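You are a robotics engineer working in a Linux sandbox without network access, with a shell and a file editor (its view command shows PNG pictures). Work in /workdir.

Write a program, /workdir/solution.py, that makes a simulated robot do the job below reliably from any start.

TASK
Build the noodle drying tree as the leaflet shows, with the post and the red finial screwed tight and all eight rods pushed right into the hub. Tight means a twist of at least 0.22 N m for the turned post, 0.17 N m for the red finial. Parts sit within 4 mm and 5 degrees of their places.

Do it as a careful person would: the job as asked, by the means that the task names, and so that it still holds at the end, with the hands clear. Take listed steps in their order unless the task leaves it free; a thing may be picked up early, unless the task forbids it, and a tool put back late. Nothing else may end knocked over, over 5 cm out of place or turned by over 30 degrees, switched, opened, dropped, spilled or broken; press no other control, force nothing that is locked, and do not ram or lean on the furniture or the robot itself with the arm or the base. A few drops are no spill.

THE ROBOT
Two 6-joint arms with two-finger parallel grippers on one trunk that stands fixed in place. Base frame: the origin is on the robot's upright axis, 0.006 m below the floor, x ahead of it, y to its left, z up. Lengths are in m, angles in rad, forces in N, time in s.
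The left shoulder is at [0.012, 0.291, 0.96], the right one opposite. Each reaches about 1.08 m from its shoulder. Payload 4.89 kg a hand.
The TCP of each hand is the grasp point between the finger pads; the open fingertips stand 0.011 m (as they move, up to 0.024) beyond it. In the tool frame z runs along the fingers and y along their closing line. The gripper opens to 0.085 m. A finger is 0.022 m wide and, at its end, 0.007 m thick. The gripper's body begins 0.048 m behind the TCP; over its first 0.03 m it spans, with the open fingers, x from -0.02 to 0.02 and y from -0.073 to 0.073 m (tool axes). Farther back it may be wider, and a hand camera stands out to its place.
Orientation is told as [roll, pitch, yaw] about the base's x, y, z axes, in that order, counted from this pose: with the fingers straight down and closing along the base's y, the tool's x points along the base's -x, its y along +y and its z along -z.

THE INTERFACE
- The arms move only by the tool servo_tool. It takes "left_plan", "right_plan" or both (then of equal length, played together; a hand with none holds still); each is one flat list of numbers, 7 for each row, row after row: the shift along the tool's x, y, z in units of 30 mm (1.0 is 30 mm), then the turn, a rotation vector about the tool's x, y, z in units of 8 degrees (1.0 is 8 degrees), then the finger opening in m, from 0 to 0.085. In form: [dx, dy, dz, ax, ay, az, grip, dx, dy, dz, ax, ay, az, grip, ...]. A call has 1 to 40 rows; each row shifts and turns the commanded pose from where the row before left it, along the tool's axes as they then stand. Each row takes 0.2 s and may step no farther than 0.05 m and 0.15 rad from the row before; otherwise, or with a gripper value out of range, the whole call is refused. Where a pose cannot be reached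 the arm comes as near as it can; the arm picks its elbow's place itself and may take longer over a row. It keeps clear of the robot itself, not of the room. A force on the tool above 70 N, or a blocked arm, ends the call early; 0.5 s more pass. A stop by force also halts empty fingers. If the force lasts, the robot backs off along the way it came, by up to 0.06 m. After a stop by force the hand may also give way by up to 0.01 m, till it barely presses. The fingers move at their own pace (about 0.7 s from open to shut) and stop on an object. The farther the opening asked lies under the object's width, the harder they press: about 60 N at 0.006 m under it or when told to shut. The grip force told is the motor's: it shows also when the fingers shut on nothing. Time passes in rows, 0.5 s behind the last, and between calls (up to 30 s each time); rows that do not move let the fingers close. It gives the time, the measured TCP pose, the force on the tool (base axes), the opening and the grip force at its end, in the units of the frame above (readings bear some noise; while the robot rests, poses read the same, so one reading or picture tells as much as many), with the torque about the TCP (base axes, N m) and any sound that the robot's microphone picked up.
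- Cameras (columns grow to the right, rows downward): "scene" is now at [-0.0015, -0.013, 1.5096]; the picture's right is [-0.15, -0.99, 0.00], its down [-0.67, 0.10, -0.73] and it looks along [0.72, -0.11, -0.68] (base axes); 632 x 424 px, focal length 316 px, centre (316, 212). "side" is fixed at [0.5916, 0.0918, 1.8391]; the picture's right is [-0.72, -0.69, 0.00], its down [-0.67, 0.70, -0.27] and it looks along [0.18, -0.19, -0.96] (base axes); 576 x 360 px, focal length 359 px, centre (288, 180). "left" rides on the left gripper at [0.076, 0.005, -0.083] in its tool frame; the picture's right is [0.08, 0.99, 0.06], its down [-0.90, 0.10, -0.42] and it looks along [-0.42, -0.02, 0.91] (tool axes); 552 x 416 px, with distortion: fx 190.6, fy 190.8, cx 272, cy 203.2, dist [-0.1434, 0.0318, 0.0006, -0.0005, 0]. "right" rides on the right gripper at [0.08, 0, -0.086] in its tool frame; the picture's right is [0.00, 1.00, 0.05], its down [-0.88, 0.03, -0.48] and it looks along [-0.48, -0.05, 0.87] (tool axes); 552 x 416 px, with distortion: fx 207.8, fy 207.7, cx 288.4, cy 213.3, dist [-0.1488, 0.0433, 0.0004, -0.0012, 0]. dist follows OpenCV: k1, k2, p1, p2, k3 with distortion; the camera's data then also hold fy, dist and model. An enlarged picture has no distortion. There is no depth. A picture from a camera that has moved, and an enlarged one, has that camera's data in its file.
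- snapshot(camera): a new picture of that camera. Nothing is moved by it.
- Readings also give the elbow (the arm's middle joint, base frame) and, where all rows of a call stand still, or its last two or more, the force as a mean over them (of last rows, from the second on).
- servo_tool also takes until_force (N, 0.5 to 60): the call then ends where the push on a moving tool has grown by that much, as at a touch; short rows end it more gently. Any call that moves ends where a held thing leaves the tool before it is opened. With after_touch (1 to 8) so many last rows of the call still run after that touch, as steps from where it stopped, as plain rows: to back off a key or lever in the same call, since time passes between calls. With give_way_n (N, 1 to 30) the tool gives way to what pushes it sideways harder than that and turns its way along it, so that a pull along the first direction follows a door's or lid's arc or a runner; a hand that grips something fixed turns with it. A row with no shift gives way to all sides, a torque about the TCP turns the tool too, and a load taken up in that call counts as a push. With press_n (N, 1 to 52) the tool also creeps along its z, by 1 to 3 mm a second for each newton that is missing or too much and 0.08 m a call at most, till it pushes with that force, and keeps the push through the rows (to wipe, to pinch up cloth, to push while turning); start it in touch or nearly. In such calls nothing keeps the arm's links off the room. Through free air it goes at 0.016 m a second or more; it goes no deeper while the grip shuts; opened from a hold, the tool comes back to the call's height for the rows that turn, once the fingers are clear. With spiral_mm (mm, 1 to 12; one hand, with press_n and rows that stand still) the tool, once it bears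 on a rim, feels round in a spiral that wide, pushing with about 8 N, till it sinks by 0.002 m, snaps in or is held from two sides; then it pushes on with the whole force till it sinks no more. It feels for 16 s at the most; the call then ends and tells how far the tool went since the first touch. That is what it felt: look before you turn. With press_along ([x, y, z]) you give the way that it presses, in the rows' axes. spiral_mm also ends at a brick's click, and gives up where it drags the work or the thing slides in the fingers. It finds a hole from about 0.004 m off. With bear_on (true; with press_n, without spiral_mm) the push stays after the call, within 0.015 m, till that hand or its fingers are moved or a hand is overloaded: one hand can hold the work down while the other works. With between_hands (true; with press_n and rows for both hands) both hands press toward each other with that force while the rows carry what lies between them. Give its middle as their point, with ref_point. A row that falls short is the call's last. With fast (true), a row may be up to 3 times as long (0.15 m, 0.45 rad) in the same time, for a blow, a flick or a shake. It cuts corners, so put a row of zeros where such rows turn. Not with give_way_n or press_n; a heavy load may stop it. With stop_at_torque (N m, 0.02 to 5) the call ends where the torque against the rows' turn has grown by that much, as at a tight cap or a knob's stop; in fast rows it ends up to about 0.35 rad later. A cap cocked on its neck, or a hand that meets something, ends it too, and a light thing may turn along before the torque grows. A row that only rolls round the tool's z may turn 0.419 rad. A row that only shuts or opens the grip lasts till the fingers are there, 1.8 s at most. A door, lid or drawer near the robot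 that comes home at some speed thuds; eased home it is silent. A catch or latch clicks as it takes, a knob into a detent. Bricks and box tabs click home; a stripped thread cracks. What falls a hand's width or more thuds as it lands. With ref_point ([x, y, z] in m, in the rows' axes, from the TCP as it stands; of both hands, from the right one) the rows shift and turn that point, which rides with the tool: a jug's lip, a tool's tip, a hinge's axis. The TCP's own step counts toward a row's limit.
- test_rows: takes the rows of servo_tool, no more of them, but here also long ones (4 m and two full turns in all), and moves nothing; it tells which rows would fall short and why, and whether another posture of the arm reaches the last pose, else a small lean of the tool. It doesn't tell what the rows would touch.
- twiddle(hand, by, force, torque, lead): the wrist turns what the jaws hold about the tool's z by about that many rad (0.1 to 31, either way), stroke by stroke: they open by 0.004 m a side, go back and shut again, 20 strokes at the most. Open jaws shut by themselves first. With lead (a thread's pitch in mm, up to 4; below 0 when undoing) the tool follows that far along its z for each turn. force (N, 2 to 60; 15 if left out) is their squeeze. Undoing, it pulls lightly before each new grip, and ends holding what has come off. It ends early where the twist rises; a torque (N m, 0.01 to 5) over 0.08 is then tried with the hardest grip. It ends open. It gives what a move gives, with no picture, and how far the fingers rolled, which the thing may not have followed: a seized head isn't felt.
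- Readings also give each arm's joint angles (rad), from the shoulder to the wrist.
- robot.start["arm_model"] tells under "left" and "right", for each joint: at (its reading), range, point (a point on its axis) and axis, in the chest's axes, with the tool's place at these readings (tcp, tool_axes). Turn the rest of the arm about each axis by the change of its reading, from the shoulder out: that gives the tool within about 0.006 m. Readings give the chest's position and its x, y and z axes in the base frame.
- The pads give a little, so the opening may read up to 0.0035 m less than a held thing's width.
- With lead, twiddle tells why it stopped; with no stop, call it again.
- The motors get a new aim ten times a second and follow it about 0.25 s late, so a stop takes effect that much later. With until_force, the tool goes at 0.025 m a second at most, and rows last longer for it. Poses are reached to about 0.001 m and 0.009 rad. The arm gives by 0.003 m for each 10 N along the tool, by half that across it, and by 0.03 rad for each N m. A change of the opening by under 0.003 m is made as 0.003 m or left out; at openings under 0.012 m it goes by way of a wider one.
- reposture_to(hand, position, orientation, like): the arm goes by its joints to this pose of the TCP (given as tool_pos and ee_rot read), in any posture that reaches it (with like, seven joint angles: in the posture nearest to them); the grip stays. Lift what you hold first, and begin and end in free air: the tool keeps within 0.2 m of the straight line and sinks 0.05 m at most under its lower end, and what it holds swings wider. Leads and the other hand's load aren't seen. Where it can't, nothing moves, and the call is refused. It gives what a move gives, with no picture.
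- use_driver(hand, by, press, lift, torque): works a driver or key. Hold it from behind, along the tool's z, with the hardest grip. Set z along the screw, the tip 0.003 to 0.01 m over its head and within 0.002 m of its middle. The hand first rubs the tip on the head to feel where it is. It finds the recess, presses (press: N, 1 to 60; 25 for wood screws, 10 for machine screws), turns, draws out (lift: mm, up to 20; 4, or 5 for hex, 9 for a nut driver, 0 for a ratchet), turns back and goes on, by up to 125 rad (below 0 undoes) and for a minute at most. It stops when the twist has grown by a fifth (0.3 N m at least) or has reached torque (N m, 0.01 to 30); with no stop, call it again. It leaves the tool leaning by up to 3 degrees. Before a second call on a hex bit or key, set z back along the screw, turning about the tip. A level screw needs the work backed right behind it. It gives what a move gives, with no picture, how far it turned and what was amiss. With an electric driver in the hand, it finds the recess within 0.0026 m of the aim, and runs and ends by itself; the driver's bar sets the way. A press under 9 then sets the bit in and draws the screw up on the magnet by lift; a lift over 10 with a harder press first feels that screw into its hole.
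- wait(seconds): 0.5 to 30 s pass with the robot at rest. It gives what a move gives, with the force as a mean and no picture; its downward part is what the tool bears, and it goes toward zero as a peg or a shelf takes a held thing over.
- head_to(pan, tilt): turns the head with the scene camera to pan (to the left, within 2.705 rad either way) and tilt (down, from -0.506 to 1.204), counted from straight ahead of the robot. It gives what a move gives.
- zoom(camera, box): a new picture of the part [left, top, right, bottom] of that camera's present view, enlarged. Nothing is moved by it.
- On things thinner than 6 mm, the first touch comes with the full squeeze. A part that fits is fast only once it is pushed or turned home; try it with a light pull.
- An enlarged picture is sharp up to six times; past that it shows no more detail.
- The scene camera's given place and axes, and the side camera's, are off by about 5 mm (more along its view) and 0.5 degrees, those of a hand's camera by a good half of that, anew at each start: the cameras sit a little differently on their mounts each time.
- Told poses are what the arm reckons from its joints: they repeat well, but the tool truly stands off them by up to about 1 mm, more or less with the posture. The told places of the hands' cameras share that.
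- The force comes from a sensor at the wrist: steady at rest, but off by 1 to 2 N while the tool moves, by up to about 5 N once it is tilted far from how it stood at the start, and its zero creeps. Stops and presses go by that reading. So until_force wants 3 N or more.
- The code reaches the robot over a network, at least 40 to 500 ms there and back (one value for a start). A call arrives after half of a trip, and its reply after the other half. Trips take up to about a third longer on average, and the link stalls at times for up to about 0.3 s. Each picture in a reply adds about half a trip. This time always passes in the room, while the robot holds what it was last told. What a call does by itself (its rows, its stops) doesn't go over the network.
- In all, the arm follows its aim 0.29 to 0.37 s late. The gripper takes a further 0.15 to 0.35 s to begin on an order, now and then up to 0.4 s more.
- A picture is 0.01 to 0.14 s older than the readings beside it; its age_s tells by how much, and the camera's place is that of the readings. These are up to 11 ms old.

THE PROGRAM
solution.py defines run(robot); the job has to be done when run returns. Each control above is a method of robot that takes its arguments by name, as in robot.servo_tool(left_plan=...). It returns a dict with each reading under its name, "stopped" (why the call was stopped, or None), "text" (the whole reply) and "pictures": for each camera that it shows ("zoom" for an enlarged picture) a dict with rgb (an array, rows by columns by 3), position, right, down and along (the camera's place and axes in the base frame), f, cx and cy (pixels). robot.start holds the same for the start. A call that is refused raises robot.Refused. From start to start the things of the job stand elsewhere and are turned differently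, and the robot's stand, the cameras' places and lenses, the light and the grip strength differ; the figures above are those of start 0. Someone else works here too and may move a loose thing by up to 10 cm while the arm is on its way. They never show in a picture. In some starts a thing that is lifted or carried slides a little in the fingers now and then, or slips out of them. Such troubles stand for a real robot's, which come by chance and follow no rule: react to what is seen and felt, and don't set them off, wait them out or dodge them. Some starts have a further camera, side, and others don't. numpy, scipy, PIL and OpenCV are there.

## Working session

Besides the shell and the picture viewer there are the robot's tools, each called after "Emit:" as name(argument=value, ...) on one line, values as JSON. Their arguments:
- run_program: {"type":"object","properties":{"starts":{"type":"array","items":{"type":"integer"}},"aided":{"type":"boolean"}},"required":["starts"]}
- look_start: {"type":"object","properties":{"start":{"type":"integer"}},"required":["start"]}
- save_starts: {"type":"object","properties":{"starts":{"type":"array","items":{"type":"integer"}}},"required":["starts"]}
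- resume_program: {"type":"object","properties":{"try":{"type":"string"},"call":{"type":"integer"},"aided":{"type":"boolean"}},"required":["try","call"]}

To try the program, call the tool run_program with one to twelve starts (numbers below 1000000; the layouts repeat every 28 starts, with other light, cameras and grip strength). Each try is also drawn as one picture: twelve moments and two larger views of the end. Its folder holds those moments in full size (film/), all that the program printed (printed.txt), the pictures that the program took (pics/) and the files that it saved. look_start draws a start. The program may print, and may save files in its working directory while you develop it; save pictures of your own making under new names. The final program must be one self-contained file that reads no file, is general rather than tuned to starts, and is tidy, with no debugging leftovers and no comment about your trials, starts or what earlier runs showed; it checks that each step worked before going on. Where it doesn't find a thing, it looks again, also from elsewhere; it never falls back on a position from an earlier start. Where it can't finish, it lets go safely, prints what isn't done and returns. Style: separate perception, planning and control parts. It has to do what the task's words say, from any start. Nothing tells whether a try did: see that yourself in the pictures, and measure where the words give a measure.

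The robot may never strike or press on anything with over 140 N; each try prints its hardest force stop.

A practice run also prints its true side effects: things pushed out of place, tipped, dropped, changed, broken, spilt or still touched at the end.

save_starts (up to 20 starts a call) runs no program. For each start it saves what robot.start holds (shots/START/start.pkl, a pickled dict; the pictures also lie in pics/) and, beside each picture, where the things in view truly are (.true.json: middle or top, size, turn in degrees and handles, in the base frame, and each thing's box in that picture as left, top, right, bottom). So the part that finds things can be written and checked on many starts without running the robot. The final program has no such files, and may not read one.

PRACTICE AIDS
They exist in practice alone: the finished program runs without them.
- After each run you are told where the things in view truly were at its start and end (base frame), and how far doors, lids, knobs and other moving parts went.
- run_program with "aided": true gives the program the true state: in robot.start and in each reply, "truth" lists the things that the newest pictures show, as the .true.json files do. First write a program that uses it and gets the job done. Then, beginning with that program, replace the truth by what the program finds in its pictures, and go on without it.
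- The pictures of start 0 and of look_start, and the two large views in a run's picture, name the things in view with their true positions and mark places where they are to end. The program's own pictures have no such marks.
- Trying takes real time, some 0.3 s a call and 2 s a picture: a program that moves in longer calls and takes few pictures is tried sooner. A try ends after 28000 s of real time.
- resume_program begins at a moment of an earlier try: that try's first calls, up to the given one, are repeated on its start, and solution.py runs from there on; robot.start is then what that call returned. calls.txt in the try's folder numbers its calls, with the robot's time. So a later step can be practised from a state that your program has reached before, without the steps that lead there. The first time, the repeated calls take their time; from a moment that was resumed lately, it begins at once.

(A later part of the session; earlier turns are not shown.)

```bash
cd /workdir && cat src/50_bench.py; dev/lg 036_start127 40 100 200
```

```text
# ======================================================================================
# The job
# ======================================================================================

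class Bench:
    """What is known of the work, and the looking that keeps it true."""

    USUAL_TABLE_HEIGHT = 0.75  # a first guess only; the survey measures it

    def __init__(self, rig):
        self.rig, self.parts, self.foot = rig, rig.parts, None
        self.table = Table(self.USUAL_TABLE_HEIGHT)
        self.planner = Planner(rig, self.table, self.parts)
        self.tree_in_doubt = False

    def named(self, name):
        return [part for part in self.parts if part.shape.name == name]

    def mounted(self):
        return [part for part in self.parts if isinstance(part.carrier, Part)]

    def where(self, part):
        return part.where(self.rig.tools)

    def held(self):
        return [part for part in self.parts if part.carrier in HANDS]

    def go(self, hand, pose):
        self.rig.travel(hand, self.planner.route(hand, pose))

    def go_home(self, *hands):
        for hand in hands:
            if norm(place(self.rig.tools[hand]) - place(self.rig.homes[hand])) > 0.03:
                self.go(hand, self.rig.homes[hand])

    def look_at(self, camera, *parts, border=0.012):
        points = [apply(self.where(part), part.shape.mesh).reshape(-1, 3) for part in parts]
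        return self.rig.look(camera, np.concatenate(points), border)

    def survey(self):
        """Calibrates the cameras, finds all parts and maps what else stands on the table."""
        self.parts.clear()
        self.table.measure(self.rig.cameras["scene"], self.table.height)
        self.go_home(*HANDS)
        self.foot = self.spot_foot()
        overviews = self.calibrate()
        self.parts.append(self.foot)
        size = self.foot.shape.size
        self.table.measure(overviews[-1], self.foot.pose[2, 3] - self.foot.shape.half)
        for name, count in (("post", 1), ("hub", 1), ("finial", 1), ("rod", 8)):
            shape = Shape(name, size)
            for part, _ in itertools.islice(self.search(shape, shape.kind.rests[:1], self.viewpoints()), count):
                self.parts.append(part)
            while len(self.named(name)) < count:
                self.parts.append(Part(shape, self.foot.pose))
                self.find_again(self.parts[-1])
        block, post = Shape("block", size), self.named("post")[0]
        for part, _ in itertools.islice(self.search(block, block.kind.rests, ["scene"], place(post.pose), 0.25), 1):
            self.parts.append(part)
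        self.table.map_clutter(overviews, self.parts)
        note("survey", size, self.table.height, [(p.shape.name, place(p.pose)) for p in self.parts[:4]], len(self.parts))  #DBG

    def spot_foot(self):
        """Finds the foot while neither its size nor the table's height is known well."""
        for pan in (None, 0.0, 0.4, -0.4):
            if pan is not None:
                self.rig.turn_head(pan)
            overview, shape = self.rig.look("scene"), Shape("foot", 1.0)
            self.table.measure(overview, self.table.height)
            for pose in guesses(shape, shape.kind.rests, overview, self.table, place(self.table.pose), 0.8, 3):
                foot = Part(shape, pose)
                view = self.look_at("scene", foot, border=0.04)
                if fit([(foot, view)], [Freedom(foot, [0.02, 0.02, 0], 0, pose, 0.05)], 0.016)[0] > 0.55:
                    return foot
        raise Trouble("the foot was not found")

    def lookouts(self):
        """Brings each hand in turn to three places over the table; yields the hand and the place's number."""
        foot = place(self.foot.pose)
        ahead = unit(foot * (1, 1, 0))
        for hand, aside in zip(HANDS, (np.cross(UP, ahead), np.cross(ahead, UP))):
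            stations = ((0.3 * aside, 0.0), (0.15 * aside + 0.15 * ahead, 2.5), (0 * aside, -1.5))
            for number, (offset, roll) in enumerate(stations):
                self.go(hand, self.planner.lookout(hand, foot + offset, foot, roll))
                yield hand, number
            self.go_home(hand)

    def viewpoints(self):
        """Yields cameras that overlook the table: the scene camera first, then the hands' from several places."""
        self.go_home(*HANDS)
        yield "scene"
        for hand, _ in self.lookouts():
            yield hand

    def around(self, spot, aside=0.0):
        """Yields cameras that look at a spot: each free hand's, from above and so far aside, then the scene camera."""
        self.go_home(*HANDS)
        for hand, side in zip(HANDS, (Y, -Y)):
            if all(part.carrier != hand for part in self.held()):
                self.rig.asked[hand] = 0.085
                self.go(hand, self.planner.lookout(hand, spot + aside * side, spot, 0.0))
                yield hand
                self.go_home(hand)
        yield "scene"

    def calibrate(self):
        """Fits the cameras' mounts and the foot's place and size to pictures of the foot and the finger pads.

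        Returns the overviews of the table that were taken on the way.
        """
        rig, foot = self.rig, self.foot
        rig.asked = dict.fromkeys(HANDS, 0.085)
        sightings, pads, overviews, freedoms = [], [], [], []
        for hand, number in self.lookouts():
            view = self.look_at(hand, foot, border=0.02)
            sightings.append((foot, view))
            freedoms.append(Freedom(view, 0.0005, 0.0005, view.pose))
            if number == 0:
                balance_white(view, foot)
                pads += [(Part(Pads, np.eye(4), hand), rig.look(hand, apply(rig.tools[hand], (0, y, -0.005)), 0.02))
                         for y in (-0.044, 0.044)]
            overviews.append(rig.look(hand))
        sightings.append((foot, self.look_at("scene", foot, border=0.03)))
        balance_white(sightings[-1][1], foot)
        freedoms += [Freedom(foot, 0.02, 0, foot.pose, 0.05), Freedom(rig.lenses["scene"], [0.003, 0.003, 0.009], 0.006)]
        freedoms += [Freedom(rig.lenses[hand], [0.002, 0.002, 0.005], 0.003) for hand in HANDS]
        fit(sightings, freedoms, 0.025)
        matches = fit(sightings + pads, freedoms, 0.004)
        note("calibration", np.array(matches))  #DBG
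        if np.sum(~(matches > 0.55)) > 1:
            raise Trouble("the pictures of the foot do not agree")
        self.foot = Part(Shape("foot", norm(axis(foot.pose))), motion(place(foot.pose)))
        return overviews + [rig.look("scene")]

    def search(self, shape, rests, cameras, centre=None, radius=0.8, least=GOOD_MATCH):
        """Yields lying parts of this shape that are not known yet, each with the picture that shows it."""
        def known(pose, view):
            return any(coincide(shape, pose, other, view) for other in self.parts if not other.lost)

        centre = place(self.table.pose) if centre is None else centre
        for camera in cameras:
            overview = self.rig.look(camera)
            poses = (pose for pose in guesses(shape, rests, overview, self.table, centre, radius, 60)
                     if not known(pose, overview))
            for pose in itertools.islice(poses, 14 if shape.name == "rod" else 3 + len(rests)):
                view = self.look_at(camera, Part(shape, pose), border=0.06)
                for part in recognise(shape, rests, view, self.table, place(pose), 0.05, least):
                    if not known(part.pose, view):
                        yield part, view

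    def find_again(self, part):
        """Looks for a part that is not where it was, and fixes its pose from several sides.

        A part that leans on something matches none of its rests, so a second round goes by little more than colour.
        """
        part.lost = True
        for least in (GOOD_MATCH, 0.25):
            sighted = self.search(part.shape, part.shape.kind.rests, self.viewpoints(), least=least)
            for found, first in itertools.islice(sighted, 8):
                views = [self.look_at(camera, found, border=0.04) for camera in self.around(place(found.pose), 0.25)]
                match = fit_loose(found, first.eye, views, self.foot)
                note("found again?", part.shape.name, place(found.pose), axis(found.pose), match)  #DBG
                if match > GOOD_MATCH:
                    part.pose, part.carrier, part.lost = found.pose, None, False
                    return
        part.lost = part.carrier is None  # a mounted part that lies nowhere else may still be on the tree
        raise Impasse(f"the {part.shape.name} was not found")

    def watch_lying(self, hand, part):
        """Measures a part on the table, and its neighbours, with a hand's camera."""
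        view, before = self.rig.look(hand), part.pose
        match = fit_widely([(part, view)], lying_freedom(part))
        note("lying", part.shape.name, match, (place(part.pose) - place(before)) * 1000)  #DBG
        if match < 0.55:
            part.lost = True
            raise Trouble(f"the {part.shape.name} is not where it was")

    def held_freedom(self, part, share=1.0):
        """A held part can slide along the pads and pivot between them."""
        return Freedom(part, [0.006 * share, 0.0005, 0.004 * share], [0.012, 0.12 * share, 0.012], motion(0.012 * UP))

    def watch_held(self, part):
        """Measures how a part sits in the hand."""
        hand, before = part.carrier, part.pose
        for share in (1, 3):
            view = self.look_at(hand, part, border=0.02 * share)
            match = fit_widely([(part, view)], self.held_freedom(part, share))
            note("held", part.shape.name, match, (place(part.pose) - place(before)) * 1000, turn_of(part.pose @ inverse(before)))  #DBG
            if match > 0.45 and self.rig.holds(hand):
                return
            part.pose = before
        raise Trouble(f"the {part.shape.name} is not seen in the {hand} hand")

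    def tree_freedoms(self, shift, spin):
        """The tree can slide on the table, and the hub can spin on the post."""
        freedoms = [Freedom(self.foot, [shift, shift, 0.001], 0, self.foot.pose)]
        return freedoms + [Freedom(part, 0, [0, 0, spin]) for part in self.mounted() if part.shape.name == "hub"]

    def watch_tree(self, hand, target=None):
        """Measures the tree, as far as it is built, with a hand's camera. Lifts the hand clear if it has moved."""
        trunk = [self.foot] + [part for part in self.mounted() if part.shape.name in ("post", "hub") or part is target]
        view, before = self.look_at(hand, *trunk), self.foot.pose
        freedoms = self.tree_freedoms(0.004, 0.15)
        matches = fit([(part, view) for part in trunk], freedoms, 0.01)
        note("tree", np.array(matches), (place(self.foot.pose) - place(before)) * 1000)  #DBG
        if not np.any(matches > 0.6) or norm(place(self.foot.pose) - place(before)) > 0.012:
            for freedom in freedoms:
                freedom.set(np.zeros(7))
            self.tree_in_doubt = True
            self.rig.slide(hand, backed(motion(0.06 * UP) @ self.rig.tools[hand]), until_force=6)
            raise Trouble("the tree is not where it was")

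    def watch_joint(self, part, socket):
        """Measures a held part against the part that it is about to go into, from two sides. Returns the match."""
        hand, before = part.carrier, (self.where(part), self.where(socket.base))
        views = [self.look_at(camera, part, socket.base) for camera in (hand, "scene")]
        sightings = [(seen, view) for seen in (part, socket.base) for view in views]
        others = self.tree_freedoms(0.001, 0.03) + [Freedom(views[1], 0.002, 0, views[1].pose)]
        fit(sightings[2:], others, 0.004)
        others = self.tree_freedoms(0.0005, 0.01) + [Freedom(views[1], 0.0005, 0, views[1].pose)]
        fit_widely(sightings[:2], self.held_freedom(part))
        matches = fit(sightings, [self.held_freedom(part, 0.3)] + others, 0.002)
        note("joint", matches, *[(place(self.where(p)) - place(b)) * 1000 for p, b in zip((part, socket.base), before)], turn_of(self.where(part) @ inverse(before[0])))  #DBG
        return np.nanmin(np.r_[matches[:2], mean_match(matches[:2])])

    def inspect_tree(self):
        """Finds the tree anew, from the head and from above, and measures how each part sits in its seat."""
        self.go_home(*HANDS)
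        self.find_foot()
        tree, views = [self.foot] + self.mounted(), []
        hubs = [part for part in tree if part.shape.name == "hub"]
        for camera in self.around(place(self.foot.pose) + 0.19 * UP):
            for hub in hubs if camera in HANDS else ():
                self.find_spin(hub, self.rig.look(camera))
            views.append(self.look_at(camera, *tree))
        freedoms = self.tree_freedoms(0.003, 0.1) + [Freedom(view, 0.0015, 0.003, view.pose) for view in views]
        matches = fit([(part, view) for part in [self.foot] + hubs for view in views], freedoms, 0.008)
        note("inspect", matches, place(self.foot.pose))  #DBG
        if mean_match(matches) < 0.5:
            raise Trouble("the tree was not found")
        self.tree_in_doubt = False
        freedoms += [self.find_in_seat(part, views) for part in self.mounted()]
        fit([(part, view) for part in tree if not part.lost for view in views], freedoms, 0.002)
        note("offsets", *[f"{p.offset[1] * 1000:.1f}/{p.offset[2] * 1000:.1f}" for p in self.mounted()])  #DBG

    def find_foot(self):
        """Looks round the foot's last place for it."""
        foot, view = self.foot, self.look_at("scene", self.foot, border=0.13)
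        view.parts = ()
        for found in recognise(foot.shape, foot.shape.kind.rests, view, self.table, place(foot.pose), 0.15)[:1]:
            foot.pose = motion((*place(found.pose)[:2], self.table.height + foot.shape.half))

    def find_spin(self, hub, view):
        """Finds roughly how far the hub has spun, from the colour of its rods as seen from above."""
        angles = np.radians(np.arange(-180, 180, 1.5))
        score = sum(colour_contrast(rod, view, swung(self.where(rod), angles, place(self.foot.pose)))
                    for rod in self.named("rod") if rod.carrier is hub)
        hub.pose = swung(hub.pose, angles[np.argmax(score - 0.2 * np.abs(angles))], np.zeros(3))

    def find_in_seat(self, part, views):
        """Fits a mounted part within the play of its seat, or marks it as lost. Returns that play."""
        if part.shape.name == "rod":
            part.pose, pivot = part.seat, part.seat @ motion(part.shape.level(ROD_PIVOT) * UP)
            freedom = Freedom(part, [0.0002, 0.0002, 0.004], [0.02, 0.004, 0], pivot)
        else:
            freedom = Freedom(part, 0.0001, 0)
        match = fit_widely([(part, view) for view in views], freedom)
        if match < 0.8: note("seat", part.shape.name, match, part.offset * 1000)  #DBG
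        part.lost = match < 0.35
        if part.lost:
            freedom.set(np.zeros(7))
        return freedom


[44] survey 1.032 0.7351 ((foot [0.804 0.226 0.751]) (post [0.97  0.403 0.754]) (hub [0.917 0.032 0.758]) (finial [0.807 0.028 0.751])) 13
[44] ===== screwing the post into the foot 45.9
[44] take post left cost 13.34 at [-0.013  0.003 -0.011] [ 0.892 -0.239  0.383] tool [ 0.117  0.425 -0.898]
[46] lying post 0.9378 [-1.7  2.  -0. ]
[48] reach left [-1.7  2.  -0. ] [-0.098  0.585 -0.251] None
[49] closed -0.001064 72.6 [1.7 0.4 0.5]
[51] held post 0.9439 [-0.332  0.058  0.138] [-0.002  0.006 -0.004]
[51] mounting cost inf [ 0.89  -0.24   0.388]
[53] held post 0.8824 [0.3 0.2 4.4] [ 0.002 -0.037  0.007]
[53] take post right cost 5.94 at [-0.004 -0.004  0.033] [ 0.43   0.43  -0.793] tool [ 0.031  0.704 -0.71 ]
[57] reach right [-0.731  0.923 -0.566] [ 0.184 -1.    -0.199] None
[58] closed 0.005036 74 [0.2 0.4 0.6]
[60] TROUBLE the right hand did not get hold of the post
[60] mounting cost inf [ 0.904 -0.241  0.354]
[63] held post 0.9031 [-1.17   0.21   0.052] [0.    0.001 0.003]
[63] take post right cost 5.846 at [-0.004 -0.004  0.033] [ 0.43   0.431 -0.793] tool [ 0.039  0.705 -0.708]
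[67] reach right [-1.5  0.2  0.2] [-0.227 -0.512 -0.077] None
[68] closed 0.005036 74 [-0.1  0.   0.3]
[70] TROUBLE the right hand did not get hold of the post
[70] route left (0 18 19 1) [12.9  0.2  0. ] 92
[78] inspect [1. 1.] [0.804 0.226 0.751]
[78] offsets
[78] mounting cost inf [ 0.905 -0.239  0.353]
[80] held post 0.929 [1.3 0.7 2.6] [-0.004 -0.015 -0.004]
[80] take post right cost 5.859 at [-0.004 -0.004  0.033] [ 0.43   0.431 -0.793] tool [ 0.273  0.64  -0.719]
[84] reach right [-0.68   0.549 -0.154] [ 0.434  0.234 -0.266] None
[85] closed 0.005036 74.1 [ 0.2 -1.3  0.4]
[87] TROUBLE the right hand did not get hold of the post
[87] mounting cost inf [ 0.909 -0.244  0.339]
[90] held post 0.9118 [-0.642  0.25  -0.284] [-0.001 -0.001  0.003]
[90] take post right cost 5.846 at [-0.005  0.001  0.06 ] [ 0.588 -0.158 -0.793] tool [-0.157  0.661 -0.734]
[94] reach right [-1.3  1.   0.3] [-0.542  0.355  0.645] None
[95] closed -0.001657 57.8 [-0.4  0.7  0.5]
[98] held post 0.9301 [ 0.222 -0.206 -0.445] [ 0.003  0.006 -0.002]
[98] mounting cost 3.841 [ 0.305  0.532 -0.79 ]
```

```bash
cd /workdir && cat src/05_parts.py src/32_plan.py
```

```text
# ======================================================================================
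# The kit
# ======================================================================================

# All figures are in mm and degrees, for a kit of size 1. Rings are (height, radius) from bottom to top.
# Pinches are the heights where fingers can hold the part. Rests are the ways it can lie on the table
# or in its rack: (tilt of its axis, height of its middle).
Kind = namedtuple("Kind", "colour sides rings pinches rests")
KINDS = {
    "foot": Kind("white", 96, [(0, 92), (4, 95), (26, 95), (30, 91)], [], [(0, 15)]),
    "post": Kind("beech", 32,
                 [(0, 3.5), (12, 3.5), (12, 20), (21.5, 20), (30, 13.3), (38, 16.2), (45, 15), (151, 15),
                  (159, 18), (166.8, 18), (166.8, 9), (209, 9), (210.3, 7.7), (210.3, 3.5), (222, 3.5)],
                 [17, 58, 70, 82, 94, 106, 120, 136, 163, 182, 192], [(90.8, 18.8)]),
    "hub": Kind("walnut", 8, [(0, 43.9), (26, 43.9), (26, 18.8), (44, 18.8)], [35, 38.5, 41.5],
                [(0, 22), (180, 22), (90, 44), (144, 29)]),
    "finial": Kind("red", 32, [(0, 11.4), (6, 11.4), (11.1, 18.5), (17, 19), (24.6, 18.6), (28.3, 16.9), (30, 3)],
                   [17.5], [(0, 15), (50, 17.3), (90, 19), (180, 15)]),
    "rod": Kind("beech", 24, [(0, 4.1), (2.6, 6), (167.4, 6), (170, 4.1)], [85, 100, 157], [(90, 24), (90, 6)]),
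    "block": Kind("oak", 4, [(0, 40), (24, 40)], [], [(0, 12), (90, 40)]),
}
THREADS = {"post": 0.22, "finial": 0.17}  # the twist that counts as tight, in N m
FIRM_TWIST = 0.32  # the least that both are tightened to
DROOP, ROD_PIVOT = 0.033, 12.5  # by how many rad a rod tips down in its hole, and about which level of it
LEAD = 0.00125 / (2 * np.pi)  # how far a thread sinks for each rad


class Shape:
    """A turned, square or eight-sided body round the z axis, with its middle at the origin."""

    def __init__(self, name, size):
        self.name, self.size, self.kind = name, size, KINDS[name]
        self.colour = self.kind.colour
        rings = np.array(self.kind.rings) * size / 1000
        self.half = rings[-1, 0] / 2
        self.heights, self.radii = rings[:, 0] - self.half, rings[:, 1]
        self.radius = self.radii.max()
        self.extent = np.hypot(self.heights, self.radii).max()
        step = 2 * np.pi / self.kind.sides
        corners = heading((np.arange(self.kind.sides) + 0.5) * step) / np.cos(step / 2)
        self.mesh = (np.pad(self.radii, 1)[:, None, None] * corners
                     + np.pad(self.heights, 1, "edge")[:, None, None] * UP)
        onward = np.roll(self.mesh, -1, 1)
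        self.normals = np.cross(onward[1:] - self.mesh[:-1], self.mesh[1:] - onward[:-1])

    def level(self, millimetres):
        """The z coordinate of a height as given in the table of kinds."""
        return np.asarray(millimetres) * self.size / 1000 - self.half

    def radius_at(self, z):
        return np.interp(z, self.heights, self.radii, 0, 0)

    def pinches(self):
        """Frames along whose y axes the body can be pinched, and its widths there; the hub also by its plate's edge."""
        heights = self.level(self.kind.pinches)
        frames, widths = motion(heights[:, None] * UP), 2 * self.radius_at(heights)
        if self.name == "hub":
            edge = frame(self.heights[:2].mean() * UP - 0.77 * self.radius * X, Y, X)
            return np.concatenate([frames, [edge]]), np.r_[widths, np.ptp(self.heights[:2])]
        return frames, widths

    def off_axis(self, points):
        x, y = np.abs(points[..., 0]), np.abs(points[..., 1])
        if self.kind.sides > 8:
            return np.hypot(x, y)
        return np.maximum(np.maximum(x, y), (x + y) / np.sqrt(2) * (self.kind.sides == 8))

    @cached_property
    def balls(self):
        """A chain of balls that stands in for the body."""
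        z = np.linspace(-1, 1, int(self.half / self.radius) + 1) * max(self.half - self.radius, 0)
        return np.c_[z[:, None] * UP, np.full_like(z, self.radius)]

    @cached_property
    def distances(self):
        """Signed distance to the surface, by distance from the axis and height, in steps of half a mm."""
        off_axis, z = np.meshgrid(np.arange(0, 0.25, 0.0005), np.arange(-0.25, 0.25, 0.0005), indexing="ij")
        solid = off_axis < self.radius_at(z)
        return 0.0005 * (ndimage.distance_transform_edt(~solid) - ndimage.distance_transform_edt(solid) + solid - 0.5)

    def distance(self, points):
        row = np.minimum(self.off_axis(points) / 0.0005 + 0.5, 499).astype(int)
        return self.distances[row, np.clip(points[..., 2] / 0.0005 + 500.5, 0, 999).astype(int)]

    def hides(self, points, eye):
        """Which of the points lie inside the body, or behind it as seen from the eye."""
        rays = unit(points - eye)
        near = norm(np.cross(rays, eye)) < 1.2 * self.extent
        depths = np.arange(-self.extent, self.extent, 0.005)[:, None] - rays[near] @ eye
        depths = np.clip(depths, 0, norm(points[near] - eye))
        near[near] = np.any(self.distance(eye + depths[..., None] * rays[near]) < -0.0004, 0)
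        return near

    def outline(self, eye, count):
        """Points on the outer contour as seen from the eye, and their outward directions."""
        lit = (np.sum(self.normals * (eye - self.mesh[:-1]), -1) > 0).astype(int)
        sense = np.concatenate([lit[1:] - lit[:-1], lit - np.roll(lit, 1, 1)])
        starts = np.concatenate([self.mesh[1:-1], self.mesh[1:]])[sense != 0]
        spans = np.concatenate([np.roll(self.mesh, -1, 1)[1:-1], self.mesh[:-1]])[sense != 0] - starts
        points, outward = along_edges(starts, spans, np.cross(spans, unit(eye - starts)) * sense[sense != 0, None], count)
        depths = np.geomspace(0.001, 2 * self.extent, 16)
        sight = points + 0.0007 * outward + np.r_[depths, -depths][:, None, None] * unit(eye - points)
        outer = np.all(self.off_axis(sight) >= self.radius_at(sight[..., 2]), 0)
        return points[outer], outward[outer]


class Pads:
    """The straight edges of both finger pads of a fully open hand, in its tool frame."""

    colour = "black"

    @staticmethod
    def outline(eye, count):
        edges = []
        for side in (-1, 1):
            edges += [((-0.011, side * 0.0426, -0.02), 0.025 * UP, -X),
                      ((0.011, side * 0.044, -0.02), 0.025 * UP, X),
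                      ((-0.007, side * 0.0426, 0.0113), 0.014 * X, UP)]
        starts, spans, outward = np.array(edges).transpose(1, 0, 2)
        across = unit(np.cross(spans, eye - starts))
        return along_edges(starts, spans, across * np.sign(np.sum(across * outward, -1))[:, None], count)


def along_edges(starts, spans, outward, count):
    """Points spread over edges in proportion to the lengths of their outward vectors."""
    ends = np.r_[0, np.cumsum(norm(outward))]
    at = np.interp((np.arange(count) + 0.5) / count * ends[-1], ends, np.arange(len(ends)))
    edge = at.astype(int)
    return starts[edge] + (at - edge)[:, None] * spans[edge], unit(outward[edge])


class Part:
    """A shape with its pose in the frame of what carries it: a hand (by name), another part, or the base."""

    def __init__(self, shape, pose, carrier=None):
        self.shape, self.pose, self.carrier = shape, pose, carrier
        self.seat = None  # once mounted: the pose on its carrier at which it rests when fully home
        self.lost = False

    @property
    def offset(self):
        """How far a mounted part's middle is off its seat; for a rod: upward, aside and outward."""
        return place(inverse(self.seat) @ self.pose)

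    def where(self, tools):
        if self.carrier is None:
            return self.pose
        return (tools[self.carrier] if self.carrier in HANDS else self.carrier.where(tools)) @ self.pose


Grasps = namedtuple("Grasps", "pose width cost")  # tool poses in the part's frame
Grip = namedtuple("Grip", "hand pose width cost")  # one chosen grasp
Leg = namedtuple("Leg", "start end narrow")  # from one posture to another, each joint moving evenly
Socket = namedtuple("Socket", "base pose depth")  # a part goes in along its -z, by `depth`, to this pose on `base`

PLAY = 0.011  # how much wider than a part the fingers open
WIDE_PLAY = 0.035  # and how much wider while the camera looks at it
STANDOFF = 0.05  # how far before a grasp the hand stops to look
HOPELESS = 25.0  # a plan that costs this much would touch something
HANDOVER_COST = 12.0
FIRST_STROKE = 0.9  # the turn that starts a thread
TURNED_OVER = motion(turn=np.pi * X)


def spins(count):
    return motion(turn=np.linspace(0, 2 * np.pi, count, endpoint=False)[:, None] * UP)


def backed(pose, distance=STANDOFF):
    return pose @ motion(-distance * UP)


def lifted(pose):
    return motion(0.03 * UP) @ backed(pose, 0.003)


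def swung(pose, angles, centre):
    """A pose turned about the upright line through a centre."""
    return motion(turn=np.asarray(angles)[..., None] * UP, about=centre) @ pose


def symmetries(shape, count):
    """Turns that leave a part as good as it was."""
    return np.concatenate([spins(count), spins(count) @ TURNED_OVER]) if shape.name == "rod" else spins(count)


def approaches(shape, count):
    """Turns about its axis from which a part can be pinched; the hub's boss lines itself up in the jaws."""
    if shape.kind.sides == 8:
        return np.concatenate([spins(8) @ motion(turn=skew * UP) for skew in (0, -0.14, 0.14)]), np.repeat([0, 4, 4], 8)
    return symmetries(shape, count), 0


@lru_cache(maxsize=None)
def grasps_of(shape):
    """All grasps at a part's pinches, from one side of it, that keep the gripper off the part."""
    pinches, widths = shape.pinches()
    index, slant, side, depth = combinations(range(len(widths)), np.radians(np.arange(0, 181, 7.5)), (-1, 1),
                                             (0.004, 0.0065, 0.009, 0.014))
    pinch, width = pinches[index], widths[index]
    forward = np.sin(slant)[:, None] * X - np.cos(slant)[:, None] * UP
    pose = pinch @ frame((depth - fingertip(width))[:, None] * forward, forward, np.cross(side[:, None] * Y, forward))
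    free = np.ones(len(pose), bool)
    for distance, play in ((0, 0.007), (0.012, PLAY), (0.025, PLAY)):
        balls = moved(backed(pose, distance), gripper_balls(width + play))
        free &= np.all(shape.distance(balls[..., :3]) - balls[..., 3] > 0.0014 + 0.1 * balls[..., 3], 1)
    balls = moved(pose, gripper_balls(width))
    free &= np.all(shape.distance(balls[..., :3]) - balls[..., 3] > -0.001, 1)
    off_axis, _, height = place(pinch).T
    cost = (2.75 * ramp(depth, 0.011, 0) + 0.3 * ramp(depth, 0.015, 0) + 3 * ramp(shape.half - height, 0.009, 0)
            + 15 * np.abs(height * np.sin(slant)) + 150 * np.abs(off_axis))
    return Grasps(pose[free], width[free], cost[free])


def tippings(part):
    """A hub that stands on its boss has to be tipped over an edge of that before it can be pinched."""
    shape = part.shape
    if shape.name != "hub" or part.pose[2, 2] > -0.95:
        return []
    return list(spins(8) @ motion(turn=-0.62 * Y, about=(shape.radii[-1], 0, shape.half)) @ inverse(spins(8)))


def scooping(grasp):
    """Where the fully open hand has one finger under a hub's edge, so that closing tips the hub into this grasp."""
    return backed(motion(0.014 * UP) @ grasp, -0.003)


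def cheapest(costs, extra):
    """The index and total of the least of `costs` plus `extra`, which is reckoned only where it can matter."""
    order = np.argsort(costs, axis=None)
    best = None, np.inf
    for start in range(0, np.isfinite(costs).sum(), 300):
        batch = np.unravel_index(order[start:min(start + 300, np.isfinite(costs).sum())], costs.shape)
        if costs[batch][0] >= min(best[1], 2 * HOPELESS):
            break
        totals = costs[batch] + extra(*batch)
        if totals.min() < best[1]:
            best = tuple(index[totals.argmin()] for index in batch), totals.min()
    return best


class Planner:
    """Chooses grasps and ways by their cost: awkward postures and nearness to things cost, contact is hopeless."""

    def __init__(self, rig, table, parts):
        self.rig, self.table, self.parts = rig, table, parts
        self.shunned = []  # tool poses at which something has just gone wrong

    def strain(self, hand, poses):
        """The cost of the arm's postures; infinite out of reach."""
        q = self.rig.arms[hand].solve(poses)
        tilt = np.arccos(np.clip(-poses[..., 2, 2], -1, 1))
        cost = (4 * ramp(q[..., 2], 0.65, 0.15) ** 2 + ramp(np.abs(q[..., 5]), 2.6, 3.0)
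                + 1.5 * tilt ** 2 + 6 * ramp(tilt, 1.0, 1.6))
        for pose in self.shunned:
            cost = cost + 3 * np.all(np.abs(poses - pose) < (0.25, 0.25, 0.25, 0.012), (-1, -2))
        return np.where(q[..., 2] > 0.15, cost, np.inf)

    def crowding(self, hand, poses, opening, ignore=(), margin=0.003):
        """The cost of how near the arm, and what it holds, come to other things."""
        opening = np.broadcast_to(opening, poses.shape[:-2])
        balls = [self.rig.balls(hand, poses, opening)]
        balls += [moved(poses @ part.pose, part.shape.balls) for part in self.parts
                  if part.carrier == hand and part not in ignore]
        balls = np.nan_to_num(np.concatenate(balls, -2))
        centres, radii = balls[..., :3], balls[..., 3]
        distance = self.table.distance(centres)
        for part in self.parts:
            if part not in ignore and part.carrier != hand and (part.carrier or not part.lost):
                pose = part.where(self.rig.tools)
                near = np.abs(centres - place(pose)).max(-1) < part.shape.extent + 1.5 * radii + np.max(margin)
                distance[near] = np.minimum(distance[near], part.shape.distance(apply(inverse(pose), centres[near])))
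        other = self.rig.balls(OTHER[hand])
        gap, nearest = cKDTree(other[:, :3]).query(centres, distance_upper_bound=0.2)
        distance = np.minimum(distance, gap - other[nearest % len(other), 3])
        squeeze = np.max(1 - (distance - radii) / (margin + 0.45 * radii), -1).clip(0, 4)
        return 4 * squeeze ** 2 + 60 * np.maximum(squeeze - 0.75, 0)

    def mounting(self, hand, shape, grasps, sockets, count=24):
        """For each grasp: the least cost of putting the part into a socket, that socket and the tool's pose."""
        homes = np.array([socket.base.where(self.rig.tools) @ socket.pose for socket in sockets])
        poses = homes[:, None] @ symmetries(shape, count) @ grasps.pose[:, None, None]
        stages = [motion(share * (sockets[0].depth + 0.025) * axis(homes))[:, None] @ poses for share in (0, 0.5, 1)]
        mouths = place(homes) - shape.half * axis(homes)
        cost = (np.maximum(self.strain(hand, poses), self.strain(hand, stages[-1]))
                + self.blindness(hand, poses, mouths[:, None]))
        if shape.name in THREADS:
            stages.append(swung(poses, -FIRST_STROKE, mouths[0]))
            cost = cost + self.swing_strain(hand, poses, -FIRST_STROKE, mouths[0])
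        shortlist = np.argsort(cost.reshape(len(cost), -1), 1)[:, :count // 3]
        index = (np.arange(len(cost))[:, None], *np.unravel_index(shortlist, cost.shape[1:]))
        cost, ok = cost[index], np.isfinite(cost[index])
        held = [part for part in self.parts if part.carrier in HANDS]
        opening = np.broadcast_to(grasps.width[:, None] + PLAY, ok.shape)[ok]
        with self.rig.imagined_home(OTHER[hand]):
            cost[ok] += np.max([self.crowding(hand, stage[index][ok], opening, held) for stage in stages], 0)
        best = np.arange(len(cost)), cost.argmin(1)
        return cost[best], index[1][best], poses[index][best]

    def blindness(self, hand, poses, spots):
        """The cost of working at spots that lie far from the hand's camera, or behind the gripper."""
        eye = place(self.rig.mounts[hand])
        sight = np.einsum("...ji,...j->...i", poses[..., :3, :3], spots - place(poses)) - eye
        passing = eye[2] + sight[..., 2] * eye[0] / np.maximum(-sight[..., 0], 0.01)
        return 20 * (norm(sight) - 0.1) + 8 * ramp(passing, 0.025, 0.0)

    def swing_strain(self, hand, poses, angle, centre):
        """The worst strain while poses turn about an upright line; infinite where the wrist would have to unwind."""
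        way = np.array([swung(poses, share * angle, centre) for share in np.linspace(0, 1, 3 + int(abs(angle) / 0.8))])
        jumps = np.abs(np.diff(self.rig.arms[hand].solve(way)[..., 5], axis=0)).max(0) > 2
        return np.where(jumps, np.inf, self.strain(hand, way).max(0))

    def pick(self, part, sockets, tipping=None):
        """The best grip on a lying part, or on it when tipped, minding that it is to go into one of the sockets."""
        grasps, (turns, skew_cost) = grasps_of(part.shape), approaches(part.shape, 72)
        lying, local = part.pose if tipping is None else part.pose @ tipping, turns @ grasps.pose[:, None]
        poses = lying @ local
        best = Grip(None, None, None, np.inf)
        for hand in HANDS:
            cost = np.maximum(self.strain(hand, poses), self.strain(hand, lifted(poses)))
            usable = np.isfinite(cost).any(1)
            if not usable.any():
                continue
            onward = self.mounting(hand, part.shape, Grasps(*(field[usable] for field in grasps)), sockets)[0]
            cost[usable] += (grasps.cost[usable] + np.minimum(onward, HANDOVER_COST))[:, None] + skew_cost

            def crowding(i, j):
                stages = [(poses[i, j], 0), (poses[i, j], PLAY), (backed(poses[i, j], 0.025), PLAY),
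                          (backed(poses[i, j]), WIDE_PLAY), (lifted(poses[i, j]), 0)]
                if tipping is not None:
                    stages.append((lying @ scooping(local[i, j]), 0.085 - grasps.width[i]))
                return np.max([self.crowding(hand, stage, grasps.width[i] + play, [part]) for stage, play in stages], 0)

            with self.rig.imagined_home(OTHER[hand]):
                index, total = cheapest(np.where(cost < best.cost, cost, np.inf), crowding)
            if total < best.cost:
                best = Grip(hand, local[index], grasps.width[index[0]], total)
        return best

    def handover(self, part, sockets):
        """Where the hand that holds a part should offer it, and the other hand's grip on it."""
        giver, taker = part.carrier, OTHER[part.carrier]
        grasps, (turns, skew_cost) = grasps_of(part.shape), approaches(part.shape, 12)
        onward = self.mounting(taker, part.shape, grasps, sockets)[0]
        local = motion(turn=bearing(axis(inverse(part.pose), 1)) * UP * (part.shape.kind.sides > 8)) @ turns
        local = local @ grasps.pose[:, None]
        holding = moved(inverse(part.pose), gripper_balls(self.rig.opening(giver) + PLAY))
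        taking = moved(local, gripper_balls(grasps.width + PLAY)[:, None])
        gap = np.min([np.min(norm(taking[..., :3] - ball[:3]) - 1.25 * (taking[..., 3] + ball[3]), -1)
                      for ball in holding], 0)
        spread = np.arccos(np.clip(axis(local) @ axis(inverse(part.pose)), -1, 1))
        cost = (grasps.cost + np.minimum(onward, HANDOVER_COST + 3))[:, None] + skew_cost + 2 * ramp(gap, 0.01, 0)
        cost = np.where(gap > 0.001, cost + 3 * ramp(spread, 1.6, 3), np.inf)
        i, j = np.unravel_index(np.argsort(cost, axis=None)[:40], cost.shape)

        front = np.arange(0.6, 0.9, 0.02)[:, None] * X
        spot = front[np.argmax(self.table.margin(front) > 0.13)] + (self.table.height + 0.22) * UP
        tilt, toward, roll = combinations(np.radians([15, 30, 45, 60, 75]), *[np.radians(np.arange(0, 360, 20))] * 2)
        attitudes = motion(turn=tilt[:, None] * heading(toward)) @ frame(np.zeros(3), -UP, heading(roll))
        spots = spot + np.array([(0, 0, 0), (-0.08, 0, 0.16)])
        offers = (motion(spots)[:, None] @ attitudes @ motion(-place(part.pose))).reshape(-1, 4, 4)
        takes = offers[:, None] @ part.pose @ local[i, j]
        total = self.strain(giver, offers)[:, None] + self.strain(taker, takes) + cost[i, j]

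        def crowding(offer, take):
            first = self.rig.balls(giver, offers[offer], np.full(len(offer), 0.04))
            second = self.rig.balls(taker, takes[offer, take], grasps.width[i[take]])
            first, second = first[:, first[0, :, 3] > 0.03, None], second[:, None, second[0, :, 3] > 0.02]
            between = np.min(norm(first[..., :3] - second[..., :3]) - first[..., 3] - second[..., 3], (1, 2))
            with self.rig.imagined_home(taker):
                giving = self.crowding(giver, offers[offer], 0.04, margin=0.03)
            with self.rig.imagined_home(giver):
                receiving = self.crowding(taker, takes[offer, take], 0.04, [part], 0.03)
            return (giving + receiving + HOPELESS * ramp(between, 0.05, 0.01) ** 2
                    + 0.2 * self.strain(giver, backed(offers[offer])) + 0.2 * self.strain(taker, backed(takes[offer, take])))

        index, total = cheapest(total, crowding)
        if total > HOPELESS + HANDOVER_COST:
            raise Trouble(f"the {part.shape.name} cannot be passed to the other hand")
        offer, take = index
        return offers[offer], Grip(taker, local[i[take], j[take]], grasps.width[i[take]], total)

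    def turning(self, part, angles, centre):
        """The best grip on a mounted part for turning it about the tree by one of the angles, and that angle.

        Earlier angles are preferred; so are upright, wide grips on a thread, and level ones far out on a rod.
        """
        grasps, turns = grasps_of(part.shape), symmetries(part.shape, 24)
        local = turns @ grasps.pose[:, None]
        poses = part.where(self.rig.tools) @ local
        grasp, turn = np.nonzero(poses[..., 2, 2] < -0.45)
        poses, best = poses[grasp, turn], (Grip(None, None, None, np.inf), 0.0)
        if part.shape.name in THREADS:
            weakness = 8 * norm(poses[:, :2, 2]) + 5 * ramp(grasps.width[grasp], 0.03, 0.018)
        else:
            weakness = 8 * np.abs(poses[:, 2, 1]) + 3 * ramp(norm((place(poses) - centre)[:, :2]), 0.18, 0.08)
        for hand, (rank, angle) in itertools.product(HANDS, enumerate(angles)):
            cost = (self.swing_strain(hand, poses, angle, centre) + 0.3 * self.strain(hand, backed(poses, 0.035))
                    + grasps.cost[grasp] + 0.7 * rank + weakness)

            def crowding(i):
                opening = grasps.width[grasp[i]] + PLAY
                riders = [other for other in self.parts if other.carrier is not None]
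                way = swung(poses[i], np.linspace(0.25, 1, 4)[:, None] * angle, centre)
                return np.maximum(self.crowding(hand, poses[i], opening, [part]),
                                  self.crowding(hand, way, opening, riders).max(0))

            with self.rig.imagined_home(OTHER[hand]):
                index, total = cheapest(np.where(cost < best[0].cost, cost, np.inf), crowding)
            if total < best[0].cost:
                best = Grip(hand, local[grasp[index], turn[index]], grasps.width[grasp[index]], total), angle
        return best

    def laying(self, part):
        """The tool's pose for laying a held part on a free spot of the table, as flat as the grip allows."""
        hand, shape = part.carrier, part.shape
        spots = self.table.grid[::10, ::10].reshape(-1, 3)
        room = np.minimum(self.table.margin(spots) - 0.05, self.table.space[::10, ::10, 0].ravel())
        for other in self.parts:
            if other.carrier is None and not other.lost:
                room = np.minimum(room, other.shape.distance(apply(inverse(other.pose), spots + 0.015 * UP)))
        spots = spots[room > min(shape.extent + 0.02, 0.6 * room.max())]
        flats = motion(turn=np.radians(shape.kind.rests[0][0]) * Y) @ symmetries(shape, 24) @ inverse(part.pose)
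        flat = flats[flats[:, 2, 2].argmin()]
        tips = np.outer((0, 0.25, 0.5, 0.75), turn_between(axis(flat), -UP))
        tools = [motion(-apply(tool @ part.pose, shape.mesh)[..., 2].min() * UP) @ tool
                 for tool in motion(turn=tips) @ flat]
        poses = motion(spots)[:, None, None] @ spins(12)[:, None] @ tools
        cost = self.strain(hand, poses) + 3 * norm(place(poses) - place(self.rig.tools[hand])) + 8 * norm(tips)
        index, total = cheapest(cost, lambda *at: self.crowding(hand, poses[at], self.rig.opening(hand) + PLAY, [part]))
        if total > HOPELESS:
            raise Trouble(f"there is no spot to lay the {shape.name} down")
        return poses[index]

    def vantage(self, hand, near, target):
        """A pose of the hand, turned like `near` and not far from it, from which its camera sees a part well."""
        shifts = np.stack(combinations((-0.04, 0, 0.04, 0.08), (-0.04, 0, 0.04), (0, -0.04, -0.08)), -1)
        poses, pose = near @ motion(shifts), target.where(self.rig.tools)
        seen = []
        for tool in poses:
            view = self.rig.preview(hand, **{hand: tool})
            eye = apply(inverse(pose), view.eye)
            shown = view.shows(apply(pose, target.shape.outline(eye, 40)[0]), target)
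            seen.append(shown.sum() / max(len(shown), 1) * ramp(norm(eye), 0.07, 0.11))
        cost = self.strain(hand, poses) + self.crowding(hand, poses, self.rig.opening(hand), margin=0.02)
        return poses[np.argmin(cost + 12 * norm(shifts) - 6 * np.minimum(seen, 0.85))]

    def in_sight(self, part, tool):
        """A pose of the hand that holds a part, raised if only then the scene camera sees one of the part's ends."""
        poses, ends = motion(np.outer((0, 0.03, 0.05), UP)) @ tool, np.outer((-1, 1), part.shape.half * UP)
        seen = [self.rig.preview("scene", **{part.carrier: pose}).shows(apply(pose @ part.pose, ends), part).any()
                for pose in poses]
        return poses[np.argmax(seen & np.isfinite(self.strain(part.carrier, poses)))]

    def lookout(self, hand, spot, target, roll):
        """A pose above all clutter from which the hand's camera sees a spot of the table and a target."""
        outward = unit((spot - self.rig.arms[hand].base) * (1, 1, 0))
        nearer, extra = combinations(np.arange(0, 0.7, 0.03), (0, 0.3, -0.3))
        eyes = spot * (1, 1, 0) - nearer[:, None] * outward + max(self.table.height + 0.49, spot[2] + 0.35) * UP
        right = heading(bearing(outward) + np.pi / 2 + (roll + extra) * self.rig.arms[hand].mirror[1, 1])
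        poses = frame(eyes, (spot + target) / 2 - eyes, right) @ motion(turn=-0.3 * X) @ inverse(self.rig.mounts[hand])
        return poses[np.argmax(self.strain(hand, poses) < 3.5)]

    def route(self, hand, goal):
        """The legs that lead the hand through free air to a goal.

        The legs of the shortest way through a set of waypoints are checked, and made dearer, till that way stays.
        """
        rig, arm, ends = self.rig, self.rig.arms[hand], np.array([self.rig.tools[hand], goal])
        inward = bearing(arm.base - place(ends))
        shifts = [up * (UP + 0.1 * heading(inward)) for up in (0.05, 0.13, 0.26)]
        shifts += [up * UP + (0.05 + 0.3 * up) * heading(inward + turn)
                   for up in (0.02, 0.13, 0.26) for turn in np.arange(5) * 0.4 * np.pi]
        nodes = arm.solve(np.concatenate([ends, backed(ends, 0.06), backed(ends, 0.16), *(motion(shifts) @ ends),
                                          [rig.homes[hand]]]))
        nodes[0] = rig.posture(hand)
        if np.isnan(nodes[1, 0]):
            raise Trouble("a pose is out of reach")
        nodes = nodes[~np.isnan(nodes[:, 0])]
        spots, opening = place(arm.forward(nodes)), max(rig.opening(hand), rig.asked[hand])
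        costs = 0.5 + 4 * norm(spots[:, None] - spots) + 0.5 * np.abs(nodes[:, None] - nodes).max(-1)
        worst = {}
        while True:
            order, previous = [1], dijkstra(costs, indices=0, return_predecessors=True)[1]
            while order[0]:
                order.insert(0, previous[order[0]])
            legs = [tuple(sorted(leg)) for leg in zip(order, order[1:])]
            if all(leg in worst for leg in legs):
                if max(worst[leg] for leg in legs) > 2: note("route", hand, order, np.array([worst[leg] for leg in legs]), len(worst))  #DBG
                return [Leg(nodes[a], nodes[b], worst[leg] > 5) for a, b, leg in zip(order, order[1:], legs)]
            for a, b in set(legs) - set(worst):
                poses = sweep(arm, nodes[a], nodes[b], 0.4)
                away = norm(place(poses)[:, None] - place(ends)).min(1, keepdims=True)
                crowding = self.crowding(hand, poses, opening, margin=np.minimum(0.004 + 0.3 * away, 0.04))
                costs[a, b] = costs[b, a] = costs[a, b] + 0.5 * crowding.sum() + crowding.max()
                worst[a, b] = crowding.max()


def sweep(arm, start, end, pace=1.0):
    """Tool poses from one posture to another, without the first, at most `pace` times a row's limit apart."""
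    coarse = arm.forward(np.linspace(start, end, 13))
    steps = inverse(coarse[:-1]) @ coarse[1:]
    count = 12 * max(norm(place(steps)).max() / 0.044, norm(turn_of(steps)).max() / 0.135) / pace
    return arm.forward(np.linspace(start, end, int(count) + 2)[1:])


def lined_up(tool, held, home):
    """The tool's pose that brings the axis and middle of a held part onto those of its home."""
    way = axis(held) * np.sign(axis(held) @ axis(home))
    return motion(place(home) - place(held), turn_between(way, axis(home)), place(held)) @ tool
```

```bash
cd /workdir && cat src/30_kin.py; grep -h "closed" runs/03[0-6]_*/log.txt | awk '{printf "%.0f\n", $3*1000}' | sort -n | uniq -c
```

```text
# ======================================================================================
# Planning
# ======================================================================================

class Arm:
    """Kinematics of one arm, in its elbow-up, wrist-out posture.

    A posture is six joint angles. The right arm is reckoned as the mirror image of the left.
    """

    REAL_JOINTS = [0, 1, 3, 4, 5, 6]

    def __init__(self, hand, model, chest):
        self.mirror = np.diag([1.0, 1.0 if hand == "left" else -1.0, 1.0, 1.0])
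        point = np.array(model["point"])
        across = unit(model["axis"][1])
        self.base = point[0] + chest
        self.upper, self.fore = (norm(np.cross(point[b] - point[a], across)) for a, b in ((1, 3), (3, 4)))
        self.offset = abs((point[5] - point[0]) @ across)
        self.wrist = abs((point[6] - point[5]) @ unit(model["axis"][5]))
        self.tool = abs((model["tcp"] - point[5]) @ unit(model["axis"][6]))
        self.low, self.high = np.array(model["range"])[self.REAL_JOINTS].T + [[0.06], [-0.06]]
        self.low[4], self.high[4] = 0.3, np.pi - 0.3

    def links(self, q):
        """Shoulder, elbow and both wrist points, then the arm plane's normal, wrist axis and tool axis."""
        out = heading(-q[..., 0])
        across = np.cross(UP, out)

        def in_plane(from_upright):
            return np.sin(from_upright)[..., None] * out + np.cos(from_upright)[..., None] * UP

        flip = np.diag(self.mirror)[:3]
        shoulder = self.base * flip - self.offset * across
        elbow = shoulder + self.upper * in_plane(q[..., 1])
        first = elbow + self.fore * in_plane(q[..., 1] + q[..., 2])
        wrist_axis = in_plane(q[..., 1] + q[..., 2] - q[..., 3] + np.pi / 2)
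        tool_axis = np.sin(q[..., 4:5]) * np.cross(across, wrist_axis) - np.cos(q[..., 4:5]) * across
        second = first + self.wrist * wrist_axis
        return [v * flip for v in (shoulder, elbow, first, second, across, wrist_axis, tool_axis)]

    def forward(self, q):
        *_, second, _, wrist_axis, z = self.links(q)
        side = np.cross(z, wrist_axis) * self.mirror[1, 1]
        return frame(second + self.tool * z, z, np.sin(q[..., 5:]) * side - np.cos(q[..., 5:]) * wrist_axis)

    def solve(self, pose, strict=True):
        """Postures for tool poses. Where there is none: NaN if strict, else the nearest, whatever the limits."""
        pose = self.mirror @ motion(-self.base) @ pose @ self.mirror
        z = axis(pose)
        second = place(pose) - self.tool * z
        with np.errstate(invalid="ignore"):
            swing = bearing(second) + np.arcsin(self.offset / norm(second[..., :2]))
            out = heading(swing)
            across = np.cross(UP, out)
            wrist_axis = unit(np.cross(z, across))
            first = second - self.wrist * wrist_axis
            ahead, above = np.sum(first * out, -1), first[..., 2]
            stretch = (ahead ** 2 + above ** 2 - self.upper ** 2 - self.fore ** 2) / (2 * self.upper * self.fore)
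            bend = np.arccos(np.clip(stretch, -1, 1))
            lift = np.arctan2(ahead, above) - np.arctan2(self.fore * np.sin(bend),
                                                         self.upper + self.fore * np.cos(bend))
            pitch = lift + bend - np.arctan2(-wrist_axis[..., 2], np.sum(wrist_axis * out, -1))
            yaw = np.arccos(np.clip(-np.sum(z * across, -1), -1, 1))
            roll = np.arctan2(-np.sum(wrist_axis * axis(pose, 1), -1), -np.sum(wrist_axis * axis(pose, 0), -1))
            q = np.stack([-swing, lift, bend, pitch, yaw, roll], -1)
            possible = np.all((q >= self.low) & (q <= self.high), -1) & (np.abs(stretch) < 1)
            return np.where(possible[..., None], q, np.nan) if strict else q

    def balls(self, q):
        """Balls that stand in for the upper arm, the forearm and the wrist."""
        shoulder, elbow, first, second, across, *_ = self.links(q)
        aside = self.offset * across
        chain = [(shoulder + share * (elbow - shoulder), 0.07) for share in (0.6, 0.8, 1)]
        chain += [(elbow + aside + share * (first - elbow), 0.055) for share in np.arange(6) / 6]
        chain += [(first + aside, 0.067), (first + aside / 2, 0.05)]
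        chain += [(first + share * (second - first), 0.048) for share in (-0.2, 0.4, 1)]
        return np.stack([np.concatenate([centre, np.full_like(centre[..., :1], r)], -1) for centre, r in chain], -2)


def fingertip(opening):
    """How far the fingertips stand beyond the TCP; they swing on links 0.057 m long."""
    return np.sqrt(0.057 ** 2 - (opening / 2 - 0.006) ** 2) - 0.033


def gripper_balls(opening, camera=(0.088, 0, -0.102)):
    """Balls that stand in for the gripper and its camera, in the tool frame."""
    y, tip = np.asarray(opening) / 2, fingertip(opening)
    finger = [(x, y + 0.0037, tip - 0.0042, 0.004) for x in (-0.0065, 0, 0.0065)]
    finger += [(x, y + 0.0052, tip - back, 0.0055) for x in (-0.006, 0.006) for back in (0.012, 0.021, 0.031)]
    finger += [(x, y + 0.009, tip - 0.044, 0.009) for x in (-0.007, 0.007)]
    finger += [(0, y + 0.019, tip - 0.054, 0.014), (0, 0.044 + 0.35 * y, -0.068, 0.018)]
    balls = finger + [(x, -side, z, r) for x, side, z, r in finger]
    balls += [(0, -0.018, -0.069, 0.022), (0.008, 0, -0.072, 0.02), (0, 0.018, -0.069, 0.022)]
    balls += [(-0.048, 0, -0.118, 0.025), (0.055, 0, -0.12, 0.018), (*camera, 0.027)]
    balls += [(0, 0, -0.108, 0.041), (0, 0, -0.15, 0.043), (0, 0, -0.195, 0.045)]
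    return np.stack([np.stack(np.broadcast_arrays(y, *ball)[1:], -1) for ball in balls], -2)


     20 -2
    391 -1
    515 -0
     75 0
     12 1
      1 2
      3 3
      3 4
      5 5
      1 25
```

```bash
cd /workdir && for f in runs/03[0-6]_*/log.txt; do awk -v f=$f '/ take | screw | true up | turn /{last=$0} / closed /{ if ($3*1000>0.9) print f, $1, $3, "|", substr(last,1,120)}' $f; done | cut -c6-
```

```text
030_start100/log.txt [49] 0.005252 | [44] take post left cost 5.752 at [-0.006  0.     0.033] [ 0.609  0.    -0.793] tool [ 0.785 -0.156 -0.6  ]
030_start92/log.txt [57] 0.002354 | [52] take post right cost 4.442 at [-0.005  0.     0.017] [ 0.5   -0.    -0.866] tool [-0.083  0.659 -0.747]
030_start92/log.txt [248] 0.02456 | [241] take hub right cost 17.32 at [ 0.032 -0.032 -0.009] [-0.707  0.707  0.   ] tool [ 0.596  0.803 -0.01 ]
030_start95/log.txt [205] 0.001186 | [198] take hub right cost 17.71 at [ 0.037 -0.031 -0.009] [-0.866  0.5    0.   ] tool [ 0.326  0.945 -0.003]
030_start99/log.txt [85] 0.005092 | [80] take post right cost 5.44 at [-0.004 -0.004  0.033] [ 0.466  0.391 -0.793] tool [ 0.045  0.556 -0.83 ]
030_start99/log.txt [102] 0.004392 | [97] take post right cost 5.532 at [-0.001  0.006  0.033] [ 0.105 -0.6   -0.793] tool [-0.229  0.514 -0.827]
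030_start99/log.txt [112] 0.004392 | [107] take post right cost 5.381 at [-0.004 -0.004  0.033] [ 0.466  0.392 -0.793] tool [ 0.042  0.567 -0.823]
030_start99/log.txt [122] 0.004392 | [117] take post right cost 5.463 at [-0.001  0.006  0.033] [ 0.106 -0.6   -0.793] tool [-0.232  0.516 -0.825]
030_start99/log.txt [139] 0.003392 | [134] take post right cost 5.391 at [-0.004 -0.004  0.033] [ 0.466  0.392 -0.793] tool [ 0.235  0.515 -0.824]
031_start115/log.txt [48] 0.002765 | [43] take post left cost 5.494 at [-0.006  0.     0.032] [ 0.609  0.    -0.793] tool [ 0.437 -0.67  -0.601]
036_start127/log.txt [58] 0.005036 | [53] take post right cost 5.94 at [-0.004 -0.004  0.033] [ 0.43   0.43  -0.793] tool [ 0.031  0.704 -0.71 ]
036_start127/log.txt [68] 0.005036 | [63] take post right cost 5.846 at [-0.004 -0.004  0.033] [ 0.43   0.431 -0.793] tool [ 0.039  0.705 -0.708]
036_start127/log.txt [85] 0.005036 | [80] take post right cost 5.859 at [-0.004 -0.004  0.033] [ 0.43   0.431 -0.793] tool [ 0.273  0.64  -0.719]
036_start143/log.txt [48] 0.003091 | [43] take post left cost 5.511 at [-0.006  0.     0.032] [ 0.609  0.    -0.793] tool [ 0.438 -0.669 -0.6  ]
```

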